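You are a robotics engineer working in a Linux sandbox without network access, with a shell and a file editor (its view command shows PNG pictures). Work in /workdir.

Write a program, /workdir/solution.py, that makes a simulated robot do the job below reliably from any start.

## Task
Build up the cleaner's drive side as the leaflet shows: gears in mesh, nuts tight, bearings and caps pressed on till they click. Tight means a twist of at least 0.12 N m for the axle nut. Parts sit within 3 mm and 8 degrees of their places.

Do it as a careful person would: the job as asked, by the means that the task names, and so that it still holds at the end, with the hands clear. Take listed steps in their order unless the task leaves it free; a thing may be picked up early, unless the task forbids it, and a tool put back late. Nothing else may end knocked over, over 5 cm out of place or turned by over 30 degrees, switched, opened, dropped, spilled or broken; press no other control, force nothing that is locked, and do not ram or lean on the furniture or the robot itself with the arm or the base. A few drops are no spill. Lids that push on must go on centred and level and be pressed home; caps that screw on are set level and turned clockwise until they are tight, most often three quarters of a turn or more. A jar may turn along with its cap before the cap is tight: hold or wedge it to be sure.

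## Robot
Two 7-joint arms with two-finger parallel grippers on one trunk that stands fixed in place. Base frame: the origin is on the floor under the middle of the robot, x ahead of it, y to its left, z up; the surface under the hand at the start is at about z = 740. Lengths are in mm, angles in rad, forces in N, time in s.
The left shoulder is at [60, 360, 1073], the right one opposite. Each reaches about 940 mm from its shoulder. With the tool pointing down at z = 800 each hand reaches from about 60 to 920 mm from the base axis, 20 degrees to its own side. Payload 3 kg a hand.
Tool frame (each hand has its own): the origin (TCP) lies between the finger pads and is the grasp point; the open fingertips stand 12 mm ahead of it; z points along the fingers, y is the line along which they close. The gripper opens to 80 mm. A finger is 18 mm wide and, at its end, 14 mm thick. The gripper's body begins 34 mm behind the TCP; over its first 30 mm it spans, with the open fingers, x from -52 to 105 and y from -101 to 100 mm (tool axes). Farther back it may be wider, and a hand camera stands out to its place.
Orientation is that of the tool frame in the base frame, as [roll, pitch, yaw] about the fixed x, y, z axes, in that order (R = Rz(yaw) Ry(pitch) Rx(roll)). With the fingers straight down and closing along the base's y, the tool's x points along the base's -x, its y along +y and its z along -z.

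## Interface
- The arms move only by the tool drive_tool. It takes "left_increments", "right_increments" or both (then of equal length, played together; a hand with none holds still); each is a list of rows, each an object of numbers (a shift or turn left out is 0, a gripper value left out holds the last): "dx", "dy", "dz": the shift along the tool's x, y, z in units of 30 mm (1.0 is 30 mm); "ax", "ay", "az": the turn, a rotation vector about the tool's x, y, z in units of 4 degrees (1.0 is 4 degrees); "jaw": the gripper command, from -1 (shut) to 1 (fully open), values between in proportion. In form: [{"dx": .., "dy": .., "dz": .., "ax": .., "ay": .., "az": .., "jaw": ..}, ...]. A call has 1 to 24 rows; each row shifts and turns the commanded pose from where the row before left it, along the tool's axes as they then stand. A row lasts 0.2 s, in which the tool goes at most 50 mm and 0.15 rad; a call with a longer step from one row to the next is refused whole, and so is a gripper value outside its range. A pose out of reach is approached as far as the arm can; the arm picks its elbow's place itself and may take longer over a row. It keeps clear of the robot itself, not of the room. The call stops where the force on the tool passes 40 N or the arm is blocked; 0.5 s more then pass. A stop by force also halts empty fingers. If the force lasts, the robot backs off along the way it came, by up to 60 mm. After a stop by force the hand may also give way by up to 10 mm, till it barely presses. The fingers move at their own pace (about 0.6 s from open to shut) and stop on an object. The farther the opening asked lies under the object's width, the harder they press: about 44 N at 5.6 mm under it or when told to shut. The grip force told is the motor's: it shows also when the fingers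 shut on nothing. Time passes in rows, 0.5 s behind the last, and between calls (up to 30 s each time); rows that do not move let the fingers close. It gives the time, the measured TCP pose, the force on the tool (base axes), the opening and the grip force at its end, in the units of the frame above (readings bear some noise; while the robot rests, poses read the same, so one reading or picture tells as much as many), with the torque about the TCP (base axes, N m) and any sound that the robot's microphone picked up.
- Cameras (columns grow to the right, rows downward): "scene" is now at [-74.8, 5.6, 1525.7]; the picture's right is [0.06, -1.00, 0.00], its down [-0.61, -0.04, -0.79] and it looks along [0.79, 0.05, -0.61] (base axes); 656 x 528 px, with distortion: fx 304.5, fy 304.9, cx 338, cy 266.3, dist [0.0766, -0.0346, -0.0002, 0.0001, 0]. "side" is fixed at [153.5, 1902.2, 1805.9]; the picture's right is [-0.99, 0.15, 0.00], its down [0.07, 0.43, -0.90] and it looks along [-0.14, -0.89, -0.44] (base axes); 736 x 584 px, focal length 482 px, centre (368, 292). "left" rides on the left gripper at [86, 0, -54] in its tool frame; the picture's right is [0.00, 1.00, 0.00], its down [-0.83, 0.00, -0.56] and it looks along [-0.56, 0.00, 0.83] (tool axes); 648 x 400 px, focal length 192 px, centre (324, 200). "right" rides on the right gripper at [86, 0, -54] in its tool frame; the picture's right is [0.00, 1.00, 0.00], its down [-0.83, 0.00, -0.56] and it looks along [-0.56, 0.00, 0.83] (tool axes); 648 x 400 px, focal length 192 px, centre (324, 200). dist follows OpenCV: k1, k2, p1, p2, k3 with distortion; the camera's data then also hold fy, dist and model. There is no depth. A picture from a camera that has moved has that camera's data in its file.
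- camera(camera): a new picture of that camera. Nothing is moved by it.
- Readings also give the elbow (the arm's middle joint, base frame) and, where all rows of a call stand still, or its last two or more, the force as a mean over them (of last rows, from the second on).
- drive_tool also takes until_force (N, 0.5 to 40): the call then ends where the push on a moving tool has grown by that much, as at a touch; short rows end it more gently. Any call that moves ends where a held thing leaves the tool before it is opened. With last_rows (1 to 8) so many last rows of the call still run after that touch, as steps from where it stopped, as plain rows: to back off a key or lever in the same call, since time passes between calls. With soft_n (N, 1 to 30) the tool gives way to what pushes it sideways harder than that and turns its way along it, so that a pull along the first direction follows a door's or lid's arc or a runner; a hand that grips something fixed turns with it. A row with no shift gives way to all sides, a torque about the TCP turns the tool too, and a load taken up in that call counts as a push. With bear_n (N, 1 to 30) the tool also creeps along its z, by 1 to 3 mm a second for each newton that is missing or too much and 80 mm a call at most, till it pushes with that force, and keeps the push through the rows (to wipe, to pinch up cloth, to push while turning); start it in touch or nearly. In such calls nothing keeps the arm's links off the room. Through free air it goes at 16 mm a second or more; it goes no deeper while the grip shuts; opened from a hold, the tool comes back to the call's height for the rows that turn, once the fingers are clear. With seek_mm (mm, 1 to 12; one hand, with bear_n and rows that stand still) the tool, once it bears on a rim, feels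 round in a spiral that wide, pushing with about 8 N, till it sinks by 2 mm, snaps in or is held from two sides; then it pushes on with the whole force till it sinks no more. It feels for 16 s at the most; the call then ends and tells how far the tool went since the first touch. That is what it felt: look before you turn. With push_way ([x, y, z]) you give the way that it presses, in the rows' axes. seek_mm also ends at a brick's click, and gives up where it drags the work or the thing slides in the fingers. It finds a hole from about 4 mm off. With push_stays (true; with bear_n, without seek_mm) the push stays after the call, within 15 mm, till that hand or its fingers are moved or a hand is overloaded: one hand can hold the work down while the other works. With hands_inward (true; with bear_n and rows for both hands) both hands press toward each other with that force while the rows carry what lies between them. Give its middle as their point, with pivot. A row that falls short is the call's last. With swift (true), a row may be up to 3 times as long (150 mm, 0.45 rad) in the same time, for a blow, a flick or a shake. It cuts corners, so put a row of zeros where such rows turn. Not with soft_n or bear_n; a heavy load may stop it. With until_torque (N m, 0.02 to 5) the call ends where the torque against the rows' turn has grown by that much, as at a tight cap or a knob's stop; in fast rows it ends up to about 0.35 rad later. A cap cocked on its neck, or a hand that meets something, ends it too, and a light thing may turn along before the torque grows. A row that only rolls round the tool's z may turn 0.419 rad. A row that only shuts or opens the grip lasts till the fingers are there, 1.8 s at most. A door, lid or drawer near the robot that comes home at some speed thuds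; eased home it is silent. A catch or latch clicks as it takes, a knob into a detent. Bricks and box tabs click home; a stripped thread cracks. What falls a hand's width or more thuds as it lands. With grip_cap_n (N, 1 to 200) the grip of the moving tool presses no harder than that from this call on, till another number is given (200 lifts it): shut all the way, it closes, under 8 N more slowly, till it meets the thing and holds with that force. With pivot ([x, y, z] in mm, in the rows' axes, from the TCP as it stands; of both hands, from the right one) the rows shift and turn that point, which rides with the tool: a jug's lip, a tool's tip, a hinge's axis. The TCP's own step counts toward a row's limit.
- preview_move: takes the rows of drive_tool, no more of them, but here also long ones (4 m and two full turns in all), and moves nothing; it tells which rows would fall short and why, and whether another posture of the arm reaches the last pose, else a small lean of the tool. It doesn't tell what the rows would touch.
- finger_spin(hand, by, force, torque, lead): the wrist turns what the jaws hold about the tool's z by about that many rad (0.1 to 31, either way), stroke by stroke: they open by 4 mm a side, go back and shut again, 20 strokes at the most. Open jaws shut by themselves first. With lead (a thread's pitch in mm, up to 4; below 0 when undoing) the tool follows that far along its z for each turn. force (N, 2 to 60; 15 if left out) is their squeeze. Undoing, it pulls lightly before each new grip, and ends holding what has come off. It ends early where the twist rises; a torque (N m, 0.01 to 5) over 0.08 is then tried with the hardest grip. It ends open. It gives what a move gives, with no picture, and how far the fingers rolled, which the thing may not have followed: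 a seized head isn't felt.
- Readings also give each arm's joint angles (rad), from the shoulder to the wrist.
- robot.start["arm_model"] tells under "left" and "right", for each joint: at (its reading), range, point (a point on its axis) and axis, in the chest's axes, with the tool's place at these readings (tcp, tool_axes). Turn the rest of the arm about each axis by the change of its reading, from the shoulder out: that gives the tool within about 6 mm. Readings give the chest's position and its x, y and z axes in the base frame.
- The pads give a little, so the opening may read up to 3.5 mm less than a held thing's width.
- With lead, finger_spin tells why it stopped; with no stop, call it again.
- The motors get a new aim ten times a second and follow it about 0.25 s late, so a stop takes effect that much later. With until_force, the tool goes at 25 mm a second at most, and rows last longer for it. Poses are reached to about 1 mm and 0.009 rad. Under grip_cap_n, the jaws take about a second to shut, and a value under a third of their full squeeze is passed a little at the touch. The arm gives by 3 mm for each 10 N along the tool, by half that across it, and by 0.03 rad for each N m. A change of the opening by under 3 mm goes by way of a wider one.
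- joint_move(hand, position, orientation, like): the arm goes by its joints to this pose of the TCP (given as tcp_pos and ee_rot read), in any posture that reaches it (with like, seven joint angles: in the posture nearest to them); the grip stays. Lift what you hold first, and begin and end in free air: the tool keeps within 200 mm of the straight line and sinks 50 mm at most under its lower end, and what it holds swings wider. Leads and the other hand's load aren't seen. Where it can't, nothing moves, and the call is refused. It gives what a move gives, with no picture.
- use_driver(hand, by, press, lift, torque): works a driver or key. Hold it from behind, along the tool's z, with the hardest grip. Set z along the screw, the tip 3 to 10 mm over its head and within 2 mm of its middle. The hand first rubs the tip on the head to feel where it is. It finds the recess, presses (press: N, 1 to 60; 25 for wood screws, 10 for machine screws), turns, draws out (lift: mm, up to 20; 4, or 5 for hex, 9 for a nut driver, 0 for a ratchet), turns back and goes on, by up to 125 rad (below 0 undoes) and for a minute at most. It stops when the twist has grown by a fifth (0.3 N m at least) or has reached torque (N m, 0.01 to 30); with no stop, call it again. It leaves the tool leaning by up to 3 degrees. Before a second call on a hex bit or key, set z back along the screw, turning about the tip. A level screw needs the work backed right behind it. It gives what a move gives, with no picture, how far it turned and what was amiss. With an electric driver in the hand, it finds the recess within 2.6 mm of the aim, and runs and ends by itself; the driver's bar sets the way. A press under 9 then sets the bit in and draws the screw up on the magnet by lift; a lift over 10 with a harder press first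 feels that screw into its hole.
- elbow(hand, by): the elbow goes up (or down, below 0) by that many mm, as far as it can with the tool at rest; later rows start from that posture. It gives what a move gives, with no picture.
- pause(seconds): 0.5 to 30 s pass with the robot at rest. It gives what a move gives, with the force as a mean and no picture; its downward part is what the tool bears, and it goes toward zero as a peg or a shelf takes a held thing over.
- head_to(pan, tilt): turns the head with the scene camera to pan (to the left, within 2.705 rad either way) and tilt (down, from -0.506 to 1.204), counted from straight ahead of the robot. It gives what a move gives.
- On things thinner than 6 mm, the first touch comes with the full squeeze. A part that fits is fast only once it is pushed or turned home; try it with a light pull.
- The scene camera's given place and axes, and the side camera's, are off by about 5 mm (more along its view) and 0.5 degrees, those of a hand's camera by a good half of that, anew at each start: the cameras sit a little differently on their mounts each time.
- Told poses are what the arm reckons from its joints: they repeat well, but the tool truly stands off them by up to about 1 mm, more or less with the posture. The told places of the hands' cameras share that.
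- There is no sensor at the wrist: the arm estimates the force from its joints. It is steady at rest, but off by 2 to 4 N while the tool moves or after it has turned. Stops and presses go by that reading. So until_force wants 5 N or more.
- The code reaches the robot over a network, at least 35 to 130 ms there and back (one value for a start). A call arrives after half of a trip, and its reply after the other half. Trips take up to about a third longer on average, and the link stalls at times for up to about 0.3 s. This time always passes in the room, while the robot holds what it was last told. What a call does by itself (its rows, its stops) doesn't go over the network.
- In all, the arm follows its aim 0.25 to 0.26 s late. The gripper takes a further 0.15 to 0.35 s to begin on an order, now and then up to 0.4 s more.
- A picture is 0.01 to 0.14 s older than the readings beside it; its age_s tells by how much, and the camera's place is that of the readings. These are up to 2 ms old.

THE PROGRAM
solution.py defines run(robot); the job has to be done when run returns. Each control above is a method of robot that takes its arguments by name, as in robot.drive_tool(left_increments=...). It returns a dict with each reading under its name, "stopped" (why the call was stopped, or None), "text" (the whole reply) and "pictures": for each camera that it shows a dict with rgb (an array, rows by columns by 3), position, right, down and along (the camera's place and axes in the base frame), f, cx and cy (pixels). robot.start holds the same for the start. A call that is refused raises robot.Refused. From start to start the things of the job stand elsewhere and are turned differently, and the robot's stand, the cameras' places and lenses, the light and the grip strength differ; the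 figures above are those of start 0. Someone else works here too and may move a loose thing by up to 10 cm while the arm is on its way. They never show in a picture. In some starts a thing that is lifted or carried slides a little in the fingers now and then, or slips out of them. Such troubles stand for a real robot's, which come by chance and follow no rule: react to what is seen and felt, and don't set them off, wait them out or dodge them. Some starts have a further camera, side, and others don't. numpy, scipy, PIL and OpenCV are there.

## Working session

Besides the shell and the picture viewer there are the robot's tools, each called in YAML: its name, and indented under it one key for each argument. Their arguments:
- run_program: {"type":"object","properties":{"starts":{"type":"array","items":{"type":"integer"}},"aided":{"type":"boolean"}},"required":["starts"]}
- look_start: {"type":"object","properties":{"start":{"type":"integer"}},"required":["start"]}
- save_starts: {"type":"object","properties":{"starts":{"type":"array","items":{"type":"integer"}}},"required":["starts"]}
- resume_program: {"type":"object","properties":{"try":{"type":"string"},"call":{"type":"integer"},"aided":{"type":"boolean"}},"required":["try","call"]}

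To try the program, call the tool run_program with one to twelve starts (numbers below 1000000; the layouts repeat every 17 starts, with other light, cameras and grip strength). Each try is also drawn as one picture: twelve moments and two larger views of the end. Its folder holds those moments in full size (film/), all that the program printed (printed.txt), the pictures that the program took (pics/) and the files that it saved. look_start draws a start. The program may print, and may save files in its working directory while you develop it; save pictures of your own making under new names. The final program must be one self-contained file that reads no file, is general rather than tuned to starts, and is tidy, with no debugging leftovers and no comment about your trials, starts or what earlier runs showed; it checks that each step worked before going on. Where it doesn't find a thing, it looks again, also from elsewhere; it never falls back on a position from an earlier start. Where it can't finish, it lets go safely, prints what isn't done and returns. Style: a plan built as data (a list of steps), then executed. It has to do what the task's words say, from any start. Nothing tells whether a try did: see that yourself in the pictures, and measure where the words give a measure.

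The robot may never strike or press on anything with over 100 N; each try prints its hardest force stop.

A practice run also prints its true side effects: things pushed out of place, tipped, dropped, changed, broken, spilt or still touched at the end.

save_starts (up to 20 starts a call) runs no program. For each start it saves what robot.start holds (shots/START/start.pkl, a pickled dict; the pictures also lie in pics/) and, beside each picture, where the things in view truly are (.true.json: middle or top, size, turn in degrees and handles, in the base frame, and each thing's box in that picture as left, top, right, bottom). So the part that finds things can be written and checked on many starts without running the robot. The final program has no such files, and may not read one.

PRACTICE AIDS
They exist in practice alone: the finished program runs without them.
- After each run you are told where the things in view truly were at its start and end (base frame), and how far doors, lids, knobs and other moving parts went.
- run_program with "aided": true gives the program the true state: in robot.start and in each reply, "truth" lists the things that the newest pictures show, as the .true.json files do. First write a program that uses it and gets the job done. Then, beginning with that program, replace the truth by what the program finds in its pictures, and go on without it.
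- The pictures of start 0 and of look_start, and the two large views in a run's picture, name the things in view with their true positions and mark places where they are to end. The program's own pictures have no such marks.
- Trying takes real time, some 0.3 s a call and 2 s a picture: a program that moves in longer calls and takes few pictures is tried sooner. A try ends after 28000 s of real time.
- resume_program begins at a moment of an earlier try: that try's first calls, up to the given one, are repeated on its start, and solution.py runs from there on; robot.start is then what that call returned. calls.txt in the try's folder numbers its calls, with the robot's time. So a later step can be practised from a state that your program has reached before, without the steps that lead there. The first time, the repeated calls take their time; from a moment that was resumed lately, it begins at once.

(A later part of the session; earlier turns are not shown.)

```bash
cd /workdir; cat src/e_place.py src/f_retrieve.py
```

```text
# ------------------------------------------------------------------ what is known of the table

ROOM = 12                   # a gap that is wide enough not to mind
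BACK_LEAN = 0.2             # what stands behind the parts leans back at least this much


class Workplace:
    """The frame, the parts that lie loose and those that are fitted, and the room between them."""

    def __init__(self):
        self.table = TABLE_GUESS
        self.frame = None
        self.loose, self.fitted = [], []
        self.back = None        # (y, x) of the line behind which the table isn't free
        self.extent = None      # outline round all things as they first stood: surely on the table

    def on_frame(self, place):
        return apply(self.frame, np.array([*place, 0]))[:2]

    def in_frame(self, xy, frame=None):
        frame = self.frame if frame is None else frame
        return (xy - frame[:2, 3]) @ frame[:2, :2]

    def seat(self, step):
        return self.frame @ standing(step.place, step.seat, step.turn)

    def stand(self, part):
        return standing(part.xy, self.table, part.yaw)

    def parts(self, ignore=None):
        """The loose parts and the fitted ones, as (placement, kind)."""
        return ([(self.stand(part), part.kind) for part in self.loose if part is not ignore]
                + [(self.seat(step), KINDS[step.name]) for step in self.fitted])

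    def fitted_bodies(self):
        return [apply(self.seat(step), KINDS[step.name].hull) for step in self.fitted]

    def coloured_bodies(self):
        """All that is known to be there, lowest first, as (points, colours)."""
        shades = ['grey', 'black']
        bodies = [(apply(self.frame, np.vstack([at_height(FRAME_OUTLINE, z) for z in (0, RIB_TOP - 2)])), ['blue'])]
        bodies += [(apply(self.frame, rims(*stud)), ['blue', *shades]) for stud in STUDS]
        bodies += [(apply(placement, rims(*solid)), shades if kind.colour in shades else [kind.colour])
                   for placement, kind in self.parts() for solid in kind.solids]
        return sorted(bodies, key=lambda body: body[0][:, 2].max())

    def frame_corners(self):
        return apply(self.frame, at_height(FRAME_OUTLINE, 0))[:, :2]

    def mark_extent(self, top):
        """What lies between the things, or between them and the table's near edge, is table."""
        points = np.vstack([self.frame_corners(), *(apply(self.stand(p), p.kind.hull)[:, :2] for p in self.loose)])
        ys, xs = top.xy[0, :, 1], top.xy[1:-1, 0, 0]
        hues = top.tint[:, (ys > points[:, 1].min()) & (ys < points[:, 1].max()), :2]
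        edge = xs[(length(np.median(hues[2:] - hues[:-2], 1)) > 0.035) & (xs < points[:, 0].min())]
        if len(edge):
            points = np.vstack([points, points * (0, 1) + (edge.max() + ROOM, 0)])
        self.extent = points[ConvexHull(points).vertices]

    def mark_back(self, top):
        """Behind where the table's wood can be seen, something else stands."""
        ys, xs = top.xy[0, :, 1], ((top.share('wood', np.ones((3, 15))) > 0.7) * top.xy[..., 0]).max(0) + top.scale
        for x, y, _, radius in self.cylinders():
            xs = np.where(abs(ys - y) < radius + 30, np.maximum(xs, x + radius + ROOM), xs)
        self.back = ys, xs

    def note(self, parts):
        """Takes parts that were just seen in place of those that were thought to be there."""
        parts = [p for p in parts if outside_frame(self.in_frame(p.xy)) > p.kind.core - 4]
        self.loose = parts + [old for old in self.loose if not any(old.clashes(part) for part in parts)]

    def cylinders(self, ignore=None):
        """Everything that stands up, as rows of (x, y, top, radius)."""
        rows = [(*self.on_frame(place), self.table + top, radius) for place, radius, _, top in STUDS]
        return np.vstack([rows, *(np.column_stack([apply(placement, kind.cylinders[:, :3]), kind.cylinders[:, 3]])
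                                  for placement, kind in self.parts(ignore))])

    def surroundings(self, points, cylinders):
        """For each point and obstacle: how far it is beside it, and how far over it."""
        middle = points[:, :2].mean(0)
        near = cylinders[length(cylinders[:, :2] - middle) - cylinders[:, 3]
                         < length(points[:, :2] - middle).max() + ROOM]
        uv = self.in_frame(points[:, :2])
        plate = self.table + np.where(abs(uv[:, 1]) > RIB_INSIDE, RIB_TOP, PLATE_TOP)
        beside = np.column_stack([cdist(points[:, :2], near[:, :2]) - near[:, 3], outside_frame(uv)])
        return beside, np.column_stack([points[:, 2:] - near[:, 2], points[:, 2] - plate])

    def floors(self, xy, radius):
        """The lowest and the highest level on which something that wide can rest there."""
        cylinders = self.cylinders()
        tops = cylinders[length(cylinders[:, :2] - xy) < cylinders[:, 3] + radius, 2]
        return self.table, max(self.table + RIB_TOP * (outside_frame(self.in_frame(xy)) < radius), *tops, 0)

    def could_rest(self, point, kind):
        """Whether a part could lie with its middle at this point."""
        return (point[2] < self.floors(point[:2], kind.radius + 5)[1] + kind.radius + 8
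                and outside_by(self.extent, point[:2]) < 80 and point[0] < np.interp(point[1], *self.back))

    def stands_free(self, part):
        beside, _ = self.surroundings(apply(self.stand(part), part.kind.hull), self.cylinders())
        return beside.min() > 8

    def crowding(self, pose, tool_points, cylinders):
        """A cost for how near a hand at this pose comes to things; infinite where it touches."""
        points = apply(tool_placement(pose), tool_points)
        heights = points[:, 2] - self.table
        behind = np.interp(points[:, 1], *self.back) + BACK_LEAN * heights - points[:, 0]
        gaps = np.append(np.maximum(*self.surroundings(points, cylinders)).min(0), behind.min())
        return np.sum((ROOM - gaps).clip(0) ** 2) if min(gaps.min(), heights.min()) > 0.8 else math.inf

    def clear_heights(self, poses, tool_points):
        """For each pose, the lowest z at which a hand passes over everything."""
        if self.frame is None:
            return np.zeros(len(poses))
        cylinders, lowest = self.cylinders(), []
        for pose in poses:
            points = apply(tool_placement(with_z(pose, 0)), tool_points)
            beside, over = self.surroundings(points, cylinders)
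            lowest.append(max((-over * (beside < ROOM)).max(), self.table - points[:, 2].min()))
        return np.array(lowest) + ROOM

    def free_spots(self, part, keep_clear=(), mind_parts=True):
        """Places for the part on the table, and the room round it at each.

        Each function in keep_clear tells how far spots are from a further area that is to stay free.
        """
        spots = grid(*(np.arange(low, high, 10) for low, high in FIELD.T)).reshape(-1, 2)
        spots = spots[outside_by(self.extent, spots) < -part.kind.radius]
        gaps = [outside_frame(self.in_frame(spots)), np.interp(spots[:, 1], *self.back) - spots[:, 0],
                *(distance(spots) for distance in keep_clear)]
        if mind_parts:
            cylinders = self.cylinders(part)
            gaps.append((cdist(spots, cylinders[:, :2]) - cylinders[:, 3]).min(1))
        room = np.min(gaps, 0) - part.kind.radius
        return spots[room > ROOM + 4], room[room > ROOM + 4]

    def off_track(self, track, xy):
        """How far the points stay from the frame on its way through these placements."""
        return np.min([outside_frame(self.in_frame(xy, frame)) for frame in track], 0)

    def in_the_way(self, track):
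        xy, radii = np.array([p.xy for p in self.loose]), np.array([p.kind.radius for p in self.loose])
        too_near = self.off_track(track, xy) < np.minimum(radii + ROOM, outside_frame(self.in_frame(xy)) - 2)
        return list(itertools.compress(self.loose, too_near))

    def track(self, shift, turn, steps=8):
        """The frame's placements while it is shifted and turned evenly."""
        return [standing(self.frame[:2, 3] + share * shift, self.table, yaw_of(self.frame) + share * turn)
                for share in np.linspace(0, 1, steps + 1)[1:]]



# ------------------------------------------------------------------ getting back what has fallen

LEANS = np.radians([-48, -40, -30, -15, 0, 15, 30])
WIDE_LOOK = 120             # height of the TCP for a first look round


class Retriever(Handler):
    """Finds a part wherever and however it has come to lie, and stands it upright on the table."""

    def views_round(self, xy, height):
        """Slanting views of a place from all sides."""
        hand, views = max(self.hands, key=lambda hand: hand.spare_reach(xy)), []
        for turn in sorted((1, 0.5, 0, -0.5), reverse=hand.sign * (hand.pose[3] - hand.heading(xy)) < -0.8):
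            pose = hand.within_reach([*xy, self.place.table + height, hand.heading(xy) - hand.sign * turn * math.pi, 0])
            self.travel(hand, with_z(pose, max(pose[2], *self.place.clear_heights([pose], hand_points(80)))), 80)
            views.append(hand.look())
        return views

    def inspect(self, name, point):
        """The placement of a part that lies round about the point, if one does."""
        place, kind = self.place, KINDS[name]
        views, known = self.views_round(point[:2], point[2] - place.table + 1.5 * kind.radius + 35), place.coloured_bodies()
        signs = [signs_of(view, kind.colour, known) for view in views]
        blobs = find_blobs(views, signs, point[:2] + np.array([(-60, -60), (60, 60)]), place.table, kind)
        middle = next((blob for blob in blobs if place.could_rest(blob, kind)), point)
        return find_posture(views, signs, name, middle, place.floors(middle[:2], kind.radius + 3))

    def search(self, name, xy):
        """Looks for a part round the place where it was lost, then over the whole table."""
        place, kind = self.place, KINDS[name]
        for near in (True, False)[xy is None:]:
            views = self.views_round(xy, WIDE_LOOK + kind.radius) if near else sum(self.survey_views().values(), [])
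            area, known = xy + np.array([(-170, -170), (170, 170)]) if near else FIELD, place.coloured_bodies()
            blobs = find_blobs(views, [signs_of(view, kind.colour, known) for view in views], area, place.table, kind)
            for blob in [blob for blob in blobs if place.could_rest(blob, kind)][:2]:
                if (placement := self.inspect(name, blob)) is not None:
                    return placement
        return None

    def fallen_grips(self, hand, part, placement, opening):
        """The ways to take a fallen part, as (cost, pose, the pitch that then stands it most nearly upright)."""
        kind, axis = part.kind, placement[:3, 2]
        spot = apply(placement, np.array([0, 0, (kind.grip_low + kind.height) / 2 - 1]))
        lines = placement[:2, [2, 0] if part.name == 'cover' else [2]]
        points, cylinders = hand_points(opening), self.place.cylinders()
        for yaw in hand.yaws(spot[:2], math.atan2(*lines[::-1, -1])):
            askew = abs(unit(yaw + math.pi / 2) @ lines).max()
            for pitch, aside, past in itertools.product(LEANS if askew < 0.3 else [], (0, -4, 4), (7, 4, 1, -2)):
                pose = np.array([*spot, yaw, pitch])
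                pose = hand.centred(pose - (*tool_axes(pose) @ (aside, 0, TIP - past), 0, 0))
                if not hand.reaches(pose, FULL_STRETCH) or kind.holds(
                        apply(np.linalg.inv(placement) @ tool_placement(pose), points), 1.5).any():
                    continue
                tilts = abs(wrap(math.atan2(axis[:2] @ unit(yaw), axis[2]) + pitch - LEANS))
                yield (self.place.crowding(pose, points, cylinders) + 400 * max(tilts.min(), 0.2) + 300 * askew
                       + 50 * abs(pitch) + 5 * abs(aside) + 3 * (7 - past) ** 2, pose, LEANS[tilts.argmin()])

    def pick_fallen(self, part, placement):
        opening = part.kind.grip_width + FINGER_ROOM + 2
        options = [(*grip, hand) for hand in self.hands for grip in self.fallen_grips(hand, part, placement, opening)]
        cost, pose, level_pitch, hand = min(options, key=lambda option: option[0], default=[math.inf] * 4)
        print('  pick fallen', cost, pose, level_pitch) #D
        if cost == math.inf:
            raise Trouble(f'there is no room to take the fallen {part.name}')
        top = apply(placement, part.kind.hull)[:, 2].max()
        self.travel(hand, with_z(pose, top + tip_depth(pose[4]) + 6), opening)
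        self.grip(hand, part, placement, pose, level_pitch, 6)
        return hand

    def retrieve(self, name, xy):
        """Tells whether the part now stands upright and free on the table."""
        placement = self.search(name, xy)
        for _ in range(5):
            if placement is None:
                break
            part = Part(name, placement[:2, 3], yaw_of(placement), 1)
            if placement[2, 2] > 0.9 and self.place.stands_free(part):
                self.place.loose.append(part)
                return True
            hand = self.pick_fallen(part, placement)
            self.put_down(hand, hand)
            xy = self.place.loose.pop().xy
            placement = self.inspect(name, at_height(xy, self.place.table + part.kind.height / 2))
            if placement is None:
                placement = self.search(name, xy)
        return False
```

```bash
cd /workdir; cat src/f_handling.py
```

```text
# ------------------------------------------------------------------ looking, fetching and making room

SURVEY_SPOTS = (560, 400), (790, 400), (770, 120), (560, 120)   # of the left hand; the right one's mirror them
SURVEY_HEIGHT, SURVEY_PITCH = 190, -0.42
LOOK_ASIDE, LOOK_OVER = 55, 90      # where the TCP is when the camera looks down on a point
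PITCHES = np.radians([0, 8, -8, 16, -16, 24, -24, -30, -35, -40, -44, -48])
CARRY, CLIMB = 25, 14               # a load's least height over the table, and its climb in half a row
FINGER_ROOM = 11                    # how much wider than a part the fingers open to take it


class Handler:
    """Finds the things on the table and moves them about."""

    def __init__(self, robot):
        self.hands = Hand(robot, 'left'), Hand(robot, 'right')
        self.place = Workplace()
        self.oriented = False
        self.survey_offsets = itertools.cycle([(0, 0), (20, -40), (30, 60), (-30, -70)])

    # -------- moving through free air

    def travel(self, hand, goal, jaw=None):
        """Goes up as far as need be, over to the goal and straight down to it."""
        for other in self.hands:
            if other is not hand:
                self.park(other)
        self.fly(hand, goal, jaw)

    def fly(self, hand, goal, jaw=None):
        """An empty hand goes above all that is on its way; a load is carried as low as will do."""
        if not hand.load:
            hand.unwind()
        limit = max(EASY_STRETCH, hand.stretch(hand.pose), hand.stretch(goal))
        way = [hand.pose, *poses_between(hand.pose, with_z(goal, hand.pose[2]), 11 if hand.load else 17, 0.065)]
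        floors = self.place.clear_heights([hand.within_reach(pose, limit) for pose in way],
                                          np.vstack([hand.points(), hand.points(jaw)]))
        ends = hand.pose[2], goal[2]
        if hand.load:
            floors = floors.clip(self.place.table + CARRY + hand.load.placement[2, 3])
            floors[[0, -1]] = np.maximum(floors[[0, -1]], ends)
            marks = np.arange(len(way))
            heights = (floors - CLIMB * abs(marks - marks[:, None])).max(1)
        else:
            heights = np.linspace(*np.maximum(floors.max(), ends), len(way))
        up, over = with_z(hand.pose, heights[0]), with_z(goal, heights[-1])
        across = [hand.within_reach(with_z(pose, z), limit) for pose, z in zip(way[2::2], heights[2::2])]
        hand.go([*poses_along([hand.pose, up, up, *across, over], 40), *poses_between(over, goal, 25)], jaw)

    def park(self, hand):
        if length(hand.pose - hand.rest) > 5:
            self.fly(hand, hand.rest)

    def best_pose(self, hand, poses, opening, ignore=None, extra=lambda pose: 0):
        """The pose with the most room and the least strain, after its cost."""
        points, cylinders = hand_points(opening), self.place.cylinders(ignore)
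        slack = 2.5 if hand.load else 0     # a load is set down by feel
        options = [(self.place.crowding(with_z(pose, pose[2] + slack), points, cylinders) + extra(pose) + 200 * abs(pose[4])
                    + 10 * max(0, hand.stretch(pose) - EASY_STRETCH) + 3 * abs(pose[3] - hand.pose[3]), pose)
                   for pose in poses if hand.reaches(pose, FULL_STRETCH)]
        return min(options, key=lambda option: option[0], default=(math.inf, None))

    # -------- looking

    def poor_view(self, hand, pose):
        """A cost for a pose from whose yaw the camera can't be brought over its place."""
        return max(0, -hand.spare_reach(pose[:2] + LOOK_ASIDE * unit(pose[3])))

    def look_at(self, hand, xy, height, yaw, jaw=None):
        """Looks down on a point; if that is far out, the hand leans toward it."""
        pose = np.array([*(xy + LOOK_ASIDE * unit(yaw)), self.place.table + height + LOOK_OVER, yaw, 0])
        if hand.load:
            pose[2] += hand.load.placement[2, 3] - 50
            pose[2] = max(pose[2], *self.place.clear_heights([hand.within_reach(pose)], hand.points()))
        while hand.stretch(pose) > EASY_STRETCH and math.cos(yaw - hand.heading(xy)) < -0.7 and pose[4] > SURVEY_PITCH:
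            pose[4] -= 0.07
        self.travel(hand, hand.within_reach(pose), jaw)
        return hand.look()

    def survey_views(self):
        """Views of the whole table, from somewhat other places each time."""
        views, aside = {}, next(self.survey_offsets)
        for hand in self.hands:
            views[hand] = []
            for spot in SURVEY_SPOTS:
                xy = np.add(spot, aside) * (1, hand.sign)
                yaw = hand.heading(xy) - hand.sign * math.pi
                self.travel(hand, hand.within_reach([*xy, self.place.table + SURVEY_HEIGHT, yaw, SURVEY_PITCH]), 80)
                views[hand].append(hand.look())
        return views

    def take_stock(self, views):
        """Lists the loose parts anew from views of the whole table."""
        place = self.place
        views = [view.without(place.fitted_bodies()) for own in views.values() for view in own]
        place.loose = []
        place.note(find_parts(views, FIELD, place.table))
        top = TopView(views, FIELD, place.table, 4)
        place.mark_back(top)
        if not self.oriented:
            place.mark_extent(top)
        print('  stock', [(p.name, *p.xy.round().tolist(), round(float(p.score), 2)) for p in place.loose]) #D

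    def get_bearings(self):
        """Finds the frame, the table's height, the cameras' true places and the parts."""
        place = self.place
        views = self.survey_views()
        self.seek_frame(views)
        self.take_stock(views)
        place.table = place.frame[2, 3] = np.mean([self.touch_table(hand) for hand in self.hands])
        for hand in self.hands:
            hand.table = place.table
            self.calibrate(hand, views[hand])
        self.take_stock(views)
        self.oriented = True

    def touch_table(self, hand):
        probe = Part('cap', hand.position[:2])
        spots, room = self.place.free_spots(probe)
        spot = spots[np.argmax(np.minimum(room, 50) + 0.01 * np.minimum(hand.spare_reach(spots), 120)
                               - 100 * (hand.spare_reach(spots) < 30))]
        poses = [np.array([*spot, self.place.table + TIP + 2, yaw, 0]) for yaw in hand.yaws(spot)]
        cost, pose = self.best_pose(hand, poses, 0)
        if cost == math.inf:
            raise Trouble('there is no room to touch the table')
        hand.jaw(0)
        self.travel(hand, with_z(pose, pose[2] + 20))
        hand.lower(pose[2] - 25, 6, 1)
        height = hand.position[2] - TIP_AT_TOUCH
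        print('  table', hand.side, height) #D
        hand.rise(30)
        return height

    def calibrate(self, hand, survey):
        """Looks at the frame from all round to learn its place, the camera's and the fingers'."""
        place, views = self.place, survey[2:]
        near_first = sorted(ROLLER_PINS, key=lambda pin: -hand.spare_reach(place.on_frame(pin)))
        for share, turn, height in ((0.8, 1, 40), (0.1, 0.55, 70), (0.6, 0, 70), (0.2, -0.45, 40), (0, 1, 30)):
            xy = place.on_frame(np.multiply(near_first[0], share))
            views.append(self.look_at(hand, xy, height, hand.heading(xy) - hand.sign * turn * math.pi, 80))
        fits = [fit_camera(views, place.frame @ standing((0, 0), 0, turn)) for turn in (0, math.pi)]
        correction, frame, agree = max(fits, key=lambda result: result[2])
        print('  calibrated', hand.side, [round(f[2], 2) for f in fits], correction[:3], np.degrees(correction[3:]), frame[:3, 3], math.degrees(yaw_of(frame))) #D
        if agree < 0.6:
            raise Trouble('the frame was not made out')
        hand.correction, place.frame = correction, standing(frame[:2, 3], place.table, yaw_of(frame))
        for view in survey + views:
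            view.pose = view.told @ nudge(correction)
        hand.middle[1] = fit_fingers(views)

    def fit_frame(self, hand, view):
        """Corrects the frame's place from a view."""
        place = self.place
        view = view.without(place.fitted_bodies() + hand.load_bodies())
        edges = frame_edges(eye_in(place.frame, view), {step.place for step in place.fitted})
        for u, v, turn in sorted(grid((0, -12, 12), (0, -10, 10), (0, -0.09, 0.09, -0.18, 0.18)).reshape(-1, 3),
                                 key=lambda guess: length(guess * (1, 1, 100))):
            frame, agree = fit_shape(view, edges, place.frame @ standing((u, v), 0, turn),
                                     (6, 6, 0.3, 0.001, 0.001, 0.05), (12, 8, 5, 3, 2, 2))
            print('  frame', frame[:3, 3], round(math.degrees(yaw_of(frame)), 2), 'moved', frame[:2, 3] - place.frame[:2, 3], round(agree, 2)) #D
            if agree > 0.6:
                place.frame = standing(frame[:2, 3], place.table, yaw_of(frame))
                return
        raise FrameLost('the frame is not where it was')

    def seek_frame(self, views):
        """Finds the frame roughly in views of the whole table; it keeps the nearer of its two directions."""
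        place = self.place
        found = find_blue(TopView(sum(views.values(), []), FIELD, place.table + PLATE_TOP, 4), 'frame', outside_frame, 185, 60)
        print('  frame sought', found.xy, math.degrees(found.yaw), found.score) #D
        if found.score < (0.2 if place.fitted else 0.5):
            raise FrameLost('the frame is not to be seen')
        yaw = 0 if place.frame is None else yaw_of(place.frame)
        place.frame = standing(found.xy, place.table, yaw + wrap(found.yaw - yaw, math.pi))

    def refind_frame(self):
        views = self.survey_views()
        self.seek_frame(views)
        middle = self.place.on_frame(SHAFT)
        hand = max(self.hands, key=lambda hand: hand.spare_reach(middle))
        self.fit_frame(hand, self.look_at(hand, middle, 90, hand.heading(middle) - hand.sign * math.pi))
        self.take_stock(views)

    def examine(self, hand, part, yaw):
        """Looks at a part from close by; returns it with its exact place and turn."""
        place = self.place
        view = self.look_at(hand, part.xy, part.kind.face, yaw).without(place.fitted_bodies())
        place.loose.remove(part)
        found = find_parts([view], part.xy + np.array([(-130, -130), (130, 130)]), place.table)
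        place.note([new for new in found if not any(new.name == old.name and new.clashes(old) for old in place.loose)])
        same = [new for new in place.loose if new.name == part.name and length(new.xy - part.xy) < 25]
        print('  seen', [(p.name, *p.xy.round().tolist(), round(float(p.score), 2)) for p in found]) #D
        if not same:
            raise Trouble(f'the {part.name} is not where it was')
        return pin_down(view, same[0], place.table)

    # -------- taking and putting down

    def grip_poses(self, hand, part, exact):
        """Poses in which the fingers can shut on a part; exact ones are upright and fit its teeth."""
        kind = part.kind
        if exact and part.name == 'cover':
            yaws = hand.yaws(part.xy, part.yaw, math.pi)
        elif exact and kind.teeth and part.name != 'wheel':
            yaws = hand.yaws(part.xy, part.yaw + math.pi / kind.teeth, 2 * math.pi / kind.teeth)
        else:
            yaws = hand.yaws(part.xy, part.yaw)
        return [hand.centred(np.array([*(part.xy - 3 * math.sin(pitch) * unit(yaw)),
                                       self.place.table + kind.grip_low + tip_depth(pitch), yaw, pitch]))
                for pitch in PITCHES[:1 if exact else None] for yaw in yaws]

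    def best_grip(self, hand, part, exact):
        def extra(pose):
            askew = abs(wrap(pose[3] - part.yaw, math.pi / 2)) if part.name == 'cover' else 0
            return self.poor_view(hand, pose) + 200 * askew

        return self.best_pose(hand, self.grip_poses(hand, part, exact), opening_for(part, exact), part, extra)

    def pick(self, hand, part, exact):
        place = self.place
        cost, pose = self.best_grip(hand, part, exact)
        if cost < math.inf:
            part = self.examine(hand, part, pose[3])
            cost, pose = self.best_grip(hand, part, exact)
        print('  pick', part.name, hand.side, part.xy, round(math.degrees(part.yaw), 1), 'cost', cost) #D
        if cost == math.inf:
            raise Trouble(f'there is no room to take the {part.name}')
        over = part.kind.height - part.kind.grip_low + 6
        self.travel(hand, with_z(pose, pose[2] + over), opening_for(part, exact))
        place.loose.remove(part)
        self.grip(hand, part, place.stand(part), pose, pose[4], 2)
        hand.rise(over)

    def grip(self, hand, part, placement, pose, level_pitch, short):
        """Lowers the open fingers to the pose, or that short of it, and shuts them on the part."""
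        widest = hand.width - FINGER_ROOM + 3
        if hand.lower(pose[2], 10, 4) > short:
            raise Missing('was in the way of the fingers', part.name, part.xy)
        hand.jaw(0)
        if not part.kind.grip_width - 3.5 < hand.width < widest:
            raise Missing('did not come between the fingers', part.name, part.xy)
        placement = np.linalg.inv(hand.tool) @ placement
        print('  gripped', placement[:3, 3], hand.width) #D
        placement[1, 3] = hand.middle[1]
        hand.load = Load(part, placement, hand.width, level_pitch)

    def put_down(self, hand, taker, keep_clear=()):
        """Sets what the hand holds on a free spot that the taker reaches with upright fingers."""
        place, part = self.place, hand.load.part
        spots, room = place.free_spots(part, keep_clear)
        costs = (length(spots - hand.position[:2]) + 10 * (35 - room).clip(0) + 20 * (20 - taker.spare_reach(spots)).clip(0)
                 + 2000 * (taker.spare_reach(spots) < 0) + 50 * (-hand.spare_reach(spots)).clip(0))
        options = [(cost + extra, pose) for extra, spot in zip(np.sort(costs)[:60:3], spots[np.argsort(costs)][:60:3])
                   for cost, pose in [self.best_pose(hand, [hand.pose_to_set_down(spot, yaw)
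                                                            for yaw in hand.yaws(spot, hand.pose[3], math.pi / 9)],
                                                     hand.width + 8)]]
        cost, pose = min(options, key=lambda option: option[0], default=(math.inf, None))
        if cost == math.inf:
            raise Trouble(f'there is no room to put the {part.name} down')
        self.travel(hand, with_z(pose, pose[2] + 12))
        hand.lower(pose[2] - 0.5, 7, 2)
        placement = hand.tool @ hand.load.placement
        place.loose.append(Part(part.name, placement[:2, 3], yaw_of(placement), part.score))
        hand.release()
        hand.rise(part.kind.height - part.kind.grip_low + 8)

    def able_hand(self, part):
        """The hand that can best take a part in some way, if one can."""
        costs = {hand: self.best_grip(hand, part, False)[0] - 0.1 * hand.spare_reach(part.xy) for hand in self.hands}
        return min((hand for hand in costs if costs[hand] < math.inf), key=costs.get, default=None)

    def shift(self, part, taker=None, keep_clear=()):
        """Moves a part to where the taker can get it, or just out of the way; or first what hinders that."""
        if len(keep_clear) > 5:
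            raise Trouble(f'there is no room to move the {part.name}')
        hand = self.able_hand(part)
        if not hand:
            gaps = {p: length(p.xy - part.xy) - p.kind.radius for p in self.place.loose if p is not part}
            others = [other for other in sorted(gaps, key=gaps.get)[:4] if gaps[other] < 110 and self.able_hand(other)]
            if not others:
                raise Trouble(f'there is no room to take the {part.name}')
            other = next((other for other in others if self.frees(other, part)), others[0])
            self.shift(other, None, (*keep_clear, lambda spots: length(spots - part.xy) - 110))
            return
        spot, blockers = self.landing(part, (hand, taker or hand), keep_clear)
        if blockers:
            self.shift(blockers[0], None, (*keep_clear, lambda spots: length(spots - spot) - part.kind.radius - ROOM))
        else:
            self.pick(hand, part, False)
            self.put_down(hand, taker or hand, keep_clear)

    def landing(self, part, hands, keep_clear):
        """The spot for a part, within reach of these hands, on which the fewest others stand; and those."""
        spots, _ = self.place.free_spots(part, keep_clear, mind_parts=False)
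        spots = spots[np.min([hand.spare_reach(spots) for hand in hands], 0) > 0]
        if not len(spots):
            raise Trouble(f'there is no room to put the {part.name} down')
        others = [other for other in self.place.loose if other is not part]
        blocked = np.reshape([length(spots - other.xy) < other.kind.radius + part.kind.radius + ROOM + 5 for other in others],
                             (-1, len(spots)))
        best = np.argmin(np.array([100 + other.kind.radius for other in others]) @ blocked)
        return spots[best], list(itertools.compress(others, blocked[:, best]))

    def frees(self, other, part):
        """Whether the part could be taken if the other one were gone."""
        self.place.loose.remove(other)
        hand = self.able_hand(part)
        self.place.loose.append(other)
        return hand is not None

    # -------- bringing the frame within reach

    def frame_spare(self, frame):
        """How much reach is left at the frame's hardest place."""
        spots = apply(frame, at_height(np.array([step.place for step in PLAN], float), 0))[:, :2]
        return np.max([hand.spare_reach(spots) for hand in self.hands], 0).min()

    def frame_goal(self):
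        """The shift and turn that bring all the frame within reach with the least work."""
        place, options = self.place, []
        for x, y, turn in grid(np.arange(-200, 41, 10), np.arange(-160, 161, 20), np.radians(np.arange(-90, 91, 10))).reshape(-1, 3):
            shift = np.array([x, y])
            end = place.track(shift, turn, 1)[0]
            if self.frame_spare(end) > 8 and outside_by(place.extent, apply(end, at_height(FRAME_OUTLINE, 0))[:, :2]).max() < 10:
                options.append((length(shift) + 200 * abs(turn), shift, turn))
        if not options:
            raise Trouble('there is no place for the frame within reach')
        options = sorted(options, key=lambda option: option[0])[:300]
        return min(options, key=lambda o: o[0] + 50 * len(place.in_the_way(place.track(*o[1:]))))[1:]

    def bring_frame(self):
        place = self.place
        if self.frame_spare(place.frame) > 0:
            return
        shift, turn = self.frame_goal()
        goal = place.track(shift, turn)[-1]
        print('  frame goal', shift, math.degrees(turn), [p.name for p in place.in_the_way(place.track(shift, turn))]) #D
        for _ in range(25):
            track = place.track(goal[:2, 3] - place.frame[:2, 3], wrap(yaw_of(goal) - yaw_of(place.frame)))
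            if self.frame_spare(place.frame) > 0:
                return
            if in_the_way := place.in_the_way(track):
                self.shift(in_the_way[0], None, [lambda spots: place.off_track(track, spots)])
            else:
                self.slide_frame(goal)
        raise Trouble('the frame could not be brought within reach')

    def frame_holds(self, hand, shift, turn):
        """The ways to slide the frame, as (cost, width, poses): by a post and a pin, or less surely by a post."""
        place = self.place
        loose = place.cylinders()[len(STUDS):]
        for post, pin in itertools.product(POSTS, (SMALL_PIN, LARGE_PIN, None)):
            centre, width = place.on_frame(post), 2 * POST_RADIUS
            if pin:
                span = place.on_frame(pin) - centre
                width = POST_RADIUS + length(span) + PIN_RADIUS
                centre += (width / 2 - POST_RADIUS) * span / length(span)
                yaws = hand.yaws(centre, math.atan2(span[0], -span[1]), math.pi)
                share = 1 / max(1, abs(turn) / 0.8)
                track = place.track(share * shift, share * turn)
            else:
                yaws, track = hand.yaws(centre), place.track(shift / max(1, length(shift) / 40), 0)
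            motions = [frame @ np.linalg.inv(place.frame) for frame in track]

            def carried(pose, motion):
                return np.array([*apply(motion, pose[:3]), pose[3] + yaw_of(motion), pose[4]])

            poses = [hand.centred(np.array([*centre, place.table + BOSS_TOP + 2.5 + tip_depth(pitch), yaw, pitch]))
                     for pitch in PITCHES[:9] for yaw in yaws]
            points = hand_points(width + FINGER_ROOM)
            cost, pose = self.best_pose(hand, [pose for pose in poses if hand.reaches(carried(pose, motions[-1]))],
                                        width + FINGER_ROOM,
                                        extra=lambda pose: place.crowding(carried(pose, motions[-1]), points, loose))
            if cost < math.inf:
                yield cost + (0 if pin else 1000), hand, width, [pose, *(carried(pose, motion) for motion in motions)]

    def slide_frame(self, goal):
        """Takes hold of the frame and slides it a stretch toward the goal."""
        place = self.place

        def best_hold(hands):
            shift, turn = goal[:2, 3] - place.frame[:2, 3], wrap(yaw_of(goal) - yaw_of(place.frame))
            holds = [hold for hand in hands for hold in self.frame_holds(hand, shift, turn)]
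            print('  holds', [(round(h[0]), h[1].side, round(h[2]), np.degrees(h[3][0][3:]).round().tolist()) for h in holds], shift, math.degrees(turn)) #D
            if not holds:
                raise Trouble('there is no room to take hold of the frame')
            return min(holds, key=lambda hold: hold[0])[1:]

        hand, width, poses = best_hold(self.hands)
        self.fit_frame(hand, self.look_at(hand, poses[0][:2], 60, poses[0][3]))
        hand, width, poses = best_hold([hand])
        self.travel(hand, with_z(poses[0], poses[0][2] + 36), width + FINGER_ROOM)
        if hand.lower(poses[0][2], 10, 4) > 2:
            raise Trouble('the fingers met something on their way to the frame')
        hand.jaw(0)
        if abs(hand.width - width) > 4:
            raise Trouble('the fingers did not get hold of the frame')
        before = hand.tool
        hand.follow(poses_along(poses, 7, 0.035))
        frame = hand.tool @ np.linalg.inv(before) @ place.frame
        place.frame = standing(frame[:2, 3], place.table, yaw_of(frame))
        hand.release(FINGER_ROOM)
        hand.rise(45)
        self.fit_frame(hand, self.look_at(hand, hand.pose[:2], 70, hand.pose[3]))


def opening_for(part, exact):
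    across = 35 if part.name == 'cover' and not exact else part.kind.grip_width
    return across + FINGER_ROOM
```

```bash
cd /workdir; cat src/g_build.py; cat /tmp/b.txt | tail -60
```

```text
# ------------------------------------------------------------------ fitting the parts

TRIES, PATIENCE = 10, 3600  # how often a step is tried, and till what time
SURE_SAG = 2.3              # a slide in the fingers that the camera tells for sure
SLACK = {'': 2.5, 'press': 1.5, 'tighten': 6}   # how far over its let-go height a part may stop, by its finish
SEATED = 3.3                # how far the fingertips may find it off its seat
NUT_TORQUE, NUT_LEAD = 0.2, 1.25


class Builder(Retriever):
    """Fits the parts to the frame."""

    def __init__(self, robot):
        super().__init__(robot)
        self.done = []

    # -------- into the hand

    def assign(self, name):
        """For each step that is left of a kind: the hand and the part that serve it with the least work."""
        place = self.place
        steps = [step for step in PLAN if step.name == name and step not in place.fitted]
        parts = sorted((part for part in place.loose if part.name == name), key=lambda part: -part.score)[:len(steps)]
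        steps = steps[:len(parts)]

        def work(step, part, hand):
            target = place.on_frame(step.place)
            return (length(part.xy - target) + 1000 * (hand.spare_reach(part.xy) < -8)
                    + 1000 * max(0, -8 - hand.spare_reach(target)) + max(0, 40 - hand.spare_reach(target)))

        options = [[(step, min(self.hands, key=lambda hand: work(step, part, hand)), part)
                    for step, part in zip(steps, order)] for order in itertools.permutations(parts)]
        return min(options, key=lambda option: sum(work(step, part, hand) for step, hand, part in option))

    def fetch_far_parts(self):
        for _ in PLAN:
            far = [(part, hand) for name in KINDS for _, hand, part in self.assign(name)
                   if max(h.spare_reach(part.xy) for h in self.hands) < -8]
            if not far:
                return
            self.shift(*far[0])

    def take_for(self, step):
        """Gets a part for the step into the hand that is to fit it."""
        if not self.assign(step.name):
            self.take_stock(self.survey_views())
        for _ in range(6):
            if not self.assign(step.name):
                raise Missing('is not to be seen', step.name, None)
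            _, hand, part = self.assign(step.name)[0]
            if self.best_grip(hand, part, True)[0] < math.inf:
                self.pick(hand, part, True)
                return hand
            self.shift(part, hand)
        raise Trouble(f'the {step.name} could not be brought within reach')

    def station_pose(self, hand, step):
        """The pose in which the hand lets go of its part."""
        place, fold = self.place, KINDS[step.name].fold
        target = place.on_frame(step.place)
        turn = yaw_of(place.seat(step)) - yaw_of(hand.tool @ hand.load.placement)
        yaws = hand.yaws(target, hand.pose[3] + turn, 2 * math.pi / (fold or 36))
        poses = [hand.pose_with_load_at((*target, place.table + step.let_go), yaw) for yaw in yaws]
        cost, pose = self.best_pose(hand, poses, hand.width + 6, extra=lambda pose: self.poor_view(hand, pose))
        print('  station', step, cost, pose) #D
        if cost == math.inf:
            raise Trouble(f'there is no room to fit the {step}')
        return pose

    # -------- onto the pin

    def mount(self, hand, step):
        place = self.place
        pose = self.station_pose(hand, step)
        self.fit_frame(hand, self.look_at(hand, pose[:2], step.entry, pose[3]))
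        pose = self.station_pose(hand, step)
        self.travel(hand, with_z(pose, pose[2] + step.entry - step.let_go + 10))
        view = hand.look()
        sag = sag_of(view, step.name, view.tool @ hand.load.placement)
        print('  sag', sag) #D
        for each in self.hands:
            each.clicked = False
        try:
            hand.line_up(hand.load.placement[:3, 3], place.on_frame(step.place))
            self.feed(hand, step, pose[2], SLACK[step.finish] + (sag if sag > SURE_SAG else 0))
        except Missing:
            print(f'the {step.name} left the fingers over its pin')
        if step.finish == 'tighten' and hand.load:
            hand.load = None
        else:
            hand.release(6)
        place.fitted.append(step)

    def feed(self, hand, step, z, slack):
        """Lowers the part along its pin till the hand is at z; where it is held up, it feels round or turns it."""
        kind, felt_at = KINDS[step.name], math.inf
        twists = [2 * math.pi / kind.fold * share for share in (1 / 2, -1 / 4, -1 / 2)] if kind.teeth else []
        while (left := hand.lower(z, 9)) > slack and not hand.clicked:
            print('  left', left) #D
            if left < felt_at - 2:
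                felt_at = left
                hand.drive([{}] * 3, bear_n=8, seek_mm=3)
            elif left < 5:
                break
            elif twists:
                hand.rise(2)
                hand.move(hand.pose + (0, 0, 0, twists.pop(0), 0))
            else:
                raise Trouble(f'the {step.name} does not go onto its place')
        print('  fed', left) #D
        if felt_at < math.inf:
            dragged = (hand.tool @ hand.load.placement)[:2, 3] - self.place.on_frame(step.place)
            self.place.frame = rigid((*dragged, 0)) @ self.place.frame

    # -------- making it fast and checking it

    def top_of(self, step, foot):
        """The height of the TCP at which the fingertips touch a part with its foot at that height."""
        return self.place.table + foot + KINDS[step.name].height + TIP_AT_TOUCH

    def hand_over_place(self, step, look):
        """An empty hand that stands right over the step's place."""
        place = self.place
        target = place.on_frame(step.place)
        hand = min(self.hands, key=lambda hand: length(hand.position[:2] - target))
        if look or length(hand.position[:2] - target) > 6:
            hand = max(self.hands, key=lambda hand: hand.spare_reach(target))
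            yaws = hand.yaws(target, yaw_of(place.seat(step)), math.pi if step.name == 'cover' else math.pi / 18)
            opening = KINDS[step.name].grip_width + FINGER_ROOM
            _, pose = self.best_pose(hand, [np.array([*target, self.top_of(step, step.let_go) + 2, yaw, 0]) for yaw in yaws],
                                     opening, extra=lambda pose: self.poor_view(hand, pose))
            if pose is None:
                raise Trouble(f'the {step} is out of reach')
            self.fit_frame(hand, self.look_at(hand, target, step.entry, pose[3]))
            self.travel(hand, hand.centred(np.array([*place.on_frame(step.place), self.top_of(step, step.entry) + 4, *pose[3:]])),
                        opening)
        return hand

    def feel_top(self, hand, step):
        """Sets the fingertips on the part; tells how far it stands over its seat."""
        height = KINDS[step.name].height
        above = max(self.top_of(step, step.let_go) + 8, self.top_of(step, step.entry - height) + 4, hand.position[2])
        hand.move(with_z(hand.pose, above), 15)
        hand.jaw(13 if step.entry > step.seat + height else 0)
        hand.move(hand.centred(np.array([*self.place.on_frame(step.place), above, hand.pose[3], 0])))
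        return hand.lower(self.top_of(step, step.seat) - 6, 7, 2) - 6

    def press(self, hand, step):
        """Presses on till the part clicks; tells how far it then stands over its seat, and whether it is fast."""
        proud = self.feel_top(hand, step)
        print('  felt', proud) #D
        if proud < -SEATED:
            return proud, False
        for force in (15, 30, 30):
            hand.drive([{}] * 6, bear_n=force)
            if clicked := any(each.clicked for each in self.hands):
                break
        proud = hand.position[2] - self.top_of(step, step.seat)
        hand.ease_off()
        return proud, clicked or abs(proud) < 1.2

    def spin(self, hand, way):
        """Turns the nut on (way 1) till it is tight, or off (way -1); tells what stopped that."""
        for _ in range(2):
            reply = hand.command(hand.robot.finger_spin, hand=hand.side, by=way * 31, force=15, lead=way * NUT_LEAD,
                                 torque=NUT_TORQUE if way > 0 else 2 * NUT_TORQUE)
            if reply['stopped']:
                return reply['stopped']
        return ''

    def tighten(self, hand, step):
        """Tightens the nut; tells how far it then stands over its seat, and whether it is tight."""
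        if abs(hand.width - KINDS['nut'].grip_width) > 3:
            proud = self.feel_top(hand, step)
            if proud < -SEATED:
                return proud, False
            self.grip_on_pin(hand, step, proud)
        tight = 'torque asked for' in self.spin(hand, 1)
        return self.feel_top(hand, step), tight

    def grip_on_pin(self, hand, step, proud):
        """Brings the open fingers down beside a part that stands so far over its seat."""
        kind = KINDS[step.name]
        hand.move(with_z(hand.pose, self.top_of(step, step.seat + proud) + 4), 15)
        hand.jaw(kind.grip_width + 8)
        hand.lower(self.place.table + step.seat + proud + kind.grip_low + TIP, 9)

    def take_back(self, hand, step, proud):
        self.grip_on_pin(hand, step, proud)
        placement = np.linalg.inv(hand.tool) @ self.place.seat(step) @ rigid((0, 0, proud))
        if step.finish == 'tighten':
            self.spin(hand, -1)
        hand.jaw(0)
        self.place.fitted.remove(step)
        if hand.width < KINDS[step.name].grip_width - 4:
            raise Missing('is not on its pin', step.name, hand.position[:2])
        hand.load = Load(Part(step.name, hand.position[:2], score=1), placement, hand.width, 0)
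        self.free_hands()
        raise Missing('did not go home', step.name, self.place.loose.pop().xy)

    def see_spacer(self, hand, step):
        """The axle keeps the fingertips from reaching a spacer, so that is known by its colour."""
        hand.move(with_z(hand.pose, self.place.table + step.entry + TIP + 12), 20, 60)
        view, span = hand.look(), np.arange(-12, 12.1)
        square = apply(self.place.seat(step), at_height(grid(span, span), KINDS['spacer'].height))
        share = colours(sample(view.tint, view.project(square)))['brass'].mean()
        print('  spacer brass', share) #D
        return (0, True) if share > 0.04 else (-math.inf, False)

    def finish(self, step):
        """Makes a part that is on its pin fast, and checks that it is home; in doubt, again after a new look."""
        for look in (False, True):
            hand = self.hand_over_place(step, look)
            if step.name == 'spacer':
                proud, fast = self.see_spacer(hand, step)
            elif step.finish:
                proud, fast = getattr(self, step.finish)(hand, step)
            else:
                proud, fast = self.feel_top(hand, step), True
            print('  proud', proud, fast) #D
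            hand.rise(15)
            if fast and abs(proud) < SEATED:
                return
        if proud < -SEATED:
            self.place.fitted.remove(step)
            raise Missing('is not on its pin', step.name, hand.position[:2])
        self.take_back(hand, step, proud)

    def do(self, step):
        if step not in self.place.fitted:
            self.mount(self.take_for(step), step)
        self.finish(step)
        self.done.append(step)

    # -------- going through the plan

    def free_hands(self):
        """Gets both hands empty and clear of all things."""
        for hand in self.hands:
            if hand.load:
                hand.move(with_z(hand.pose, max(hand.pose[2], self.place.table + 75 + hand.load.placement[2, 3] + ROOM)), 15)
                hand.unwind()
                self.put_down(hand, hand)
            elif hand.pose[2] < self.place.table + CRUISE:
                hand.release()
                hand.move(with_z(hand.pose, self.place.table + CRUISE), 15)

    def recover(self, troubles):
        """Frees the hands and, if there is doubt, looks at the whole table again."""
        self.free_hands()
        trouble = troubles[-1]
        if isinstance(trouble, FrameLost) and self.oriented:
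            self.refind_frame()
        elif isinstance(trouble, Missing):
            if not self.retrieve(trouble.name, trouble.xy):
                self.take_stock(self.survey_views())
        elif len(troubles) > 2 and self.oriented:
            self.take_stock(self.survey_views())

    def attempt(self, action, *args):
        """Carries an action out, anew after each trouble; tells whether it got done."""
        troubles = []
        while len(troubles) < (TRIES if max(hand.reply['clock'] for hand in self.hands) < PATIENCE else 2):
            try:
                if troubles:
                    self.recover(troubles)
                mark(self, action, args) #D
                action(*args)
                return True
            except Trouble as trouble:
                troubles.append(trouble)
                print(f'{trouble}: trying again')
        return False

    def withdraw(self):
        self.free_hands()
        for hand in self.hands:
            self.park(hand)

    def let_go(self):
        """Sets down what is still held right where it is, and lifts the hands off."""
        for hand in self.hands:
            if hand.load:
                hand.lower(self.place.table + hand.load.placement[2, 3], 7)
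                hand.release()
                hand.rise(CRUISE)

    def build(self):
        if all(map(self.attempt, (self.withdraw, self.get_bearings, self.bring_frame))):
            self.attempt(self.fetch_far_parts)
            for step in PLAN:
                if step not in self.done and not self.attempt(self.do, step):
                    break
        if not self.attempt(self.withdraw):
            with contextlib.suppress(Trouble):
                self.let_go()
        left = [str(step) for step in PLAN if step not in self.done]
        print('Not done: ' + '; '.join(left) if left else 'The drive side is built up.')


def run(robot):
    Builder(robot).build()
300 cap 161 [ 602. -229.  749.] 89 T [([603, -228, 748], 90)] fill 0.85 77/0.66 36/0.51
300 cap 165 [ 596. -238.  747.] 0 T [] fill 0.83 80/0.7
301 bearing 104 [702. -34. 757.] 10 T [([702, -34, 757], 11)] fill 0.63 294/0.78 298/0.82
301 bearing 108 [ 620. -119.  744.] 1 T [([619, -119, 744], 0)] fill 0.52 256/0.78 268/0.9
301 cap 126 [ 806. -167.  746.] 1 T [([805, -167, 746], 0)] fill 0.82 89/0.72
301 spacer 135 [ 662. -134.  744.] 1 T [([661, -134, 744], 0)] fill 0.84 146/0.84 146/0.85
301 spacer 139 [ 590. -169.  744.] 1 T [([589, -169, 744], 0)] fill 0.88 145/0.82
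302 roller 29 [685.  74. 768.] 90 T [([686, 74, 767], 90)] fill 0.73 157/0.65 23/0.44
302 cap 38 None None T [] fill -0.4 -39/0.38 -58/0.37
302 cap 42 None None T [] fill -0.0 93/0.78 99/0.8
302 cap 54 None None T [] fill -0.0 -2/0.51 77/0.58
302 cap 58 None None T [] fill -0.0 -20/0.48 79/0.67
302 wheel 75 [720. 146. 772.] 0 T [([721, 146, 772], 0)] fill 0.8  451/0.86 171/0.67
302 wheel 79 [589. 140. 761.] 0 T [([590, 140, 761], 0)] fill 0.94 359/0.8 -25/0.41 44/0.49
302 small gear 88 [798.  -2. 746.] 1 T [([799, -3, 746], 0)] fill 0.78 143/0.74
302 small gear 92 [ 791. -157.  746.] 0 T [([792, -159, 746], 0)] fill 0.79 167/0.82
302 bearing 138 [ 733. -123.  755.] 1 T [([734, -125, 755], 0)] fill 0.44 284/0.83 286/0.83
302 bearing 142 [ 722. -167.  744.] 2 T [([722, -169, 744], 0)] fill 0.38 285/0.83 287/0.82
302 cap 151 [ 877. -110.  746.] 180 T [([877, -112, 746], 180)] fill 0.85 74/0.64 85/0.69
302 cap 155 [ 791. -256.  748.] 90 T [([791, -258, 748], 88)] fill 0.82 81/0.62 41/0.47
302 cap 159 [ 800. -271.  746.] 1 T [([800, -273, 746], 0)] fill 0.84 87/0.67
303 cap 29 [714. -86. 762.] 139 T [] fill 0.9  82/0.63 66/0.34
303 cap 33 [623. -86. 748.] 93 T [] fill 0.77 64/0.59 27/0.44
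303 cap 37 [613. -79. 747.] 2 T [] fill 0.78 81/0.62
303 cap 46 [ 643. -172.  748.] 93 T [] fill 0.78 67/0.63 39/0.43
303 cap 50 [ 628. -141.  748.] 96 T [] fill 0.75 62/0.55 38/0.4
303 cap 54 [ 632. -136.  748.] 95 T [] fill 0.79 61/0.61 32/0.49
303 cap 58 [ 629. -143.  748.] 95 T [] fill 0.75 61/0.57 29/0.43
303 cap 62 [ 630. -140.  748.] 97 T [] fill 0.76 60/0.55 43/0.44
303 cap 66 [ 631. -137.  748.] 96 T [] fill 0.75 59/0.51 21/0.48
303 cap 113 [693. -91. 758.] 174 T [([694, -93, 757], 180)] fill 0.76 69/0.5 92/0.66
303 cap 117 [597. -89. 746.] 179 T [([597, -90, 746], 180)] fill 0.75 69/0.64 69/0.65
303 cap 121 [594. -86. 748.] 86 T [([594, -88, 748], 88)] fill 0.73 64/0.61 43/0.45
303 cap 125 [587. -77. 747.] 1 T [([587, -79, 746], 0)] fill 0.78 80/0.65
303 small gear 134 [ 641. -290.  747.] 0 T [([641, -292, 746], 0)] fill 0.77 115/0.78
303 roller 143 [728.  24. 816.] 45 T [([728, 24, 815], 44)] fill 0.67 122/0.64 53/0.48
303 roller 147 [569. 109. 749.] 0 T [([570, 109, 749], 0)] fill 0.87 93/0.65
304 pinion 29 [661.  46. 746.] 2 T [([661, 46, 746], 0)] fill 0.85 69/0.76
304 pinion 33 [649. 110. 746.] 1 T [([649, 110, 746], 0)] fill 0.79 64/0.79 64/0.79
304 cap 42 [744. -63. 760.] 96 T [] fill 0.85 98/0.71 82/0.45
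304 roller 51 [830. 306. 749.] 1 T [([830, 306, 749], 0)] fill 0.88 107/0.85
304 roller 60 [761. -90. 767.] 90 T [([759, -90, 767], 90)] fill 0.58 190/0.73 41/0.44
304 roller 64 [622. -92. 749.] 0 T [([621, -91, 749], 0)] fill 0.92 139/0.84
304 large gear 73 [ 767. -231.  759.] 5 T [([766, -231, 758], 174)] fill 0.87 200/0.87
304 large gear 77 [ 772. -330.  746.] 1 T [([771, -330, 746], 180)] fill 0.93 194/0.84
304 cap 86 [745. -66. 759.] 87 T [([778, -106, 759], 88)] fill 0.82 91/0.72 76/0.52
304 small gear 114 [ 656. -268.  763.] 90 T [([655, -267, 762], 90)] fill 0.8  143/0.78 -77/0.42
304 bearing 131 [ 692. -288.  744.] 0 T [([691, -287, 744], 180)] fill 0.57 266/0.76 273/0.84
304 bearing 135 [ 621. -341.  744.] 1 T [] fill 0.57 256/0.74 273/0.85
305 cap 89 [759. -69. 757.] 2 T [([758, -70, 757], 0)] fill 0.56 71/0.75
305 cap 93 [ 721. -149.  747.] 1 T [([720, -150, 746], 0)] fill 0.78 80/0.61
305 roller 102 [741.  93. 780.] 1 T [([741, 92, 780], 0)] fill 0.57 193/0.84
305 roller 106 [620. 100. 749.] 1 T [([620, 99, 749], 0)] fill 0.88 137/0.81
305 roller 129 [ 784. -101.  749.] 0 T [([783, -102, 749], 0)] fill 0.89 150/0.82
305 roller 133 [ 741. -208.  749.] 1 T [([739, -209, 749], 0)] fill 0.89 109/0.83
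305 cap 142 [823. -34. 746.] 178 T [([822, -34, 746], 180)] fill 0.76 65/0.58 77/0.73
305 cap 151 [ 759. -144.  747.] 179 T [] fill 0.74 73/0.65 74/0.67
305 cap 155 [ 742. -146.  746.] 180 T [] fill 0.76 77/0.7 77/0.72
305 cap 159 [ 725. -149.  749.] 90 T [] fill 0.76 72/0.63 47/0.49
305 cap 163 [ 719. -150.  747.] 1 T [] fill 0.76 76/0.6
```

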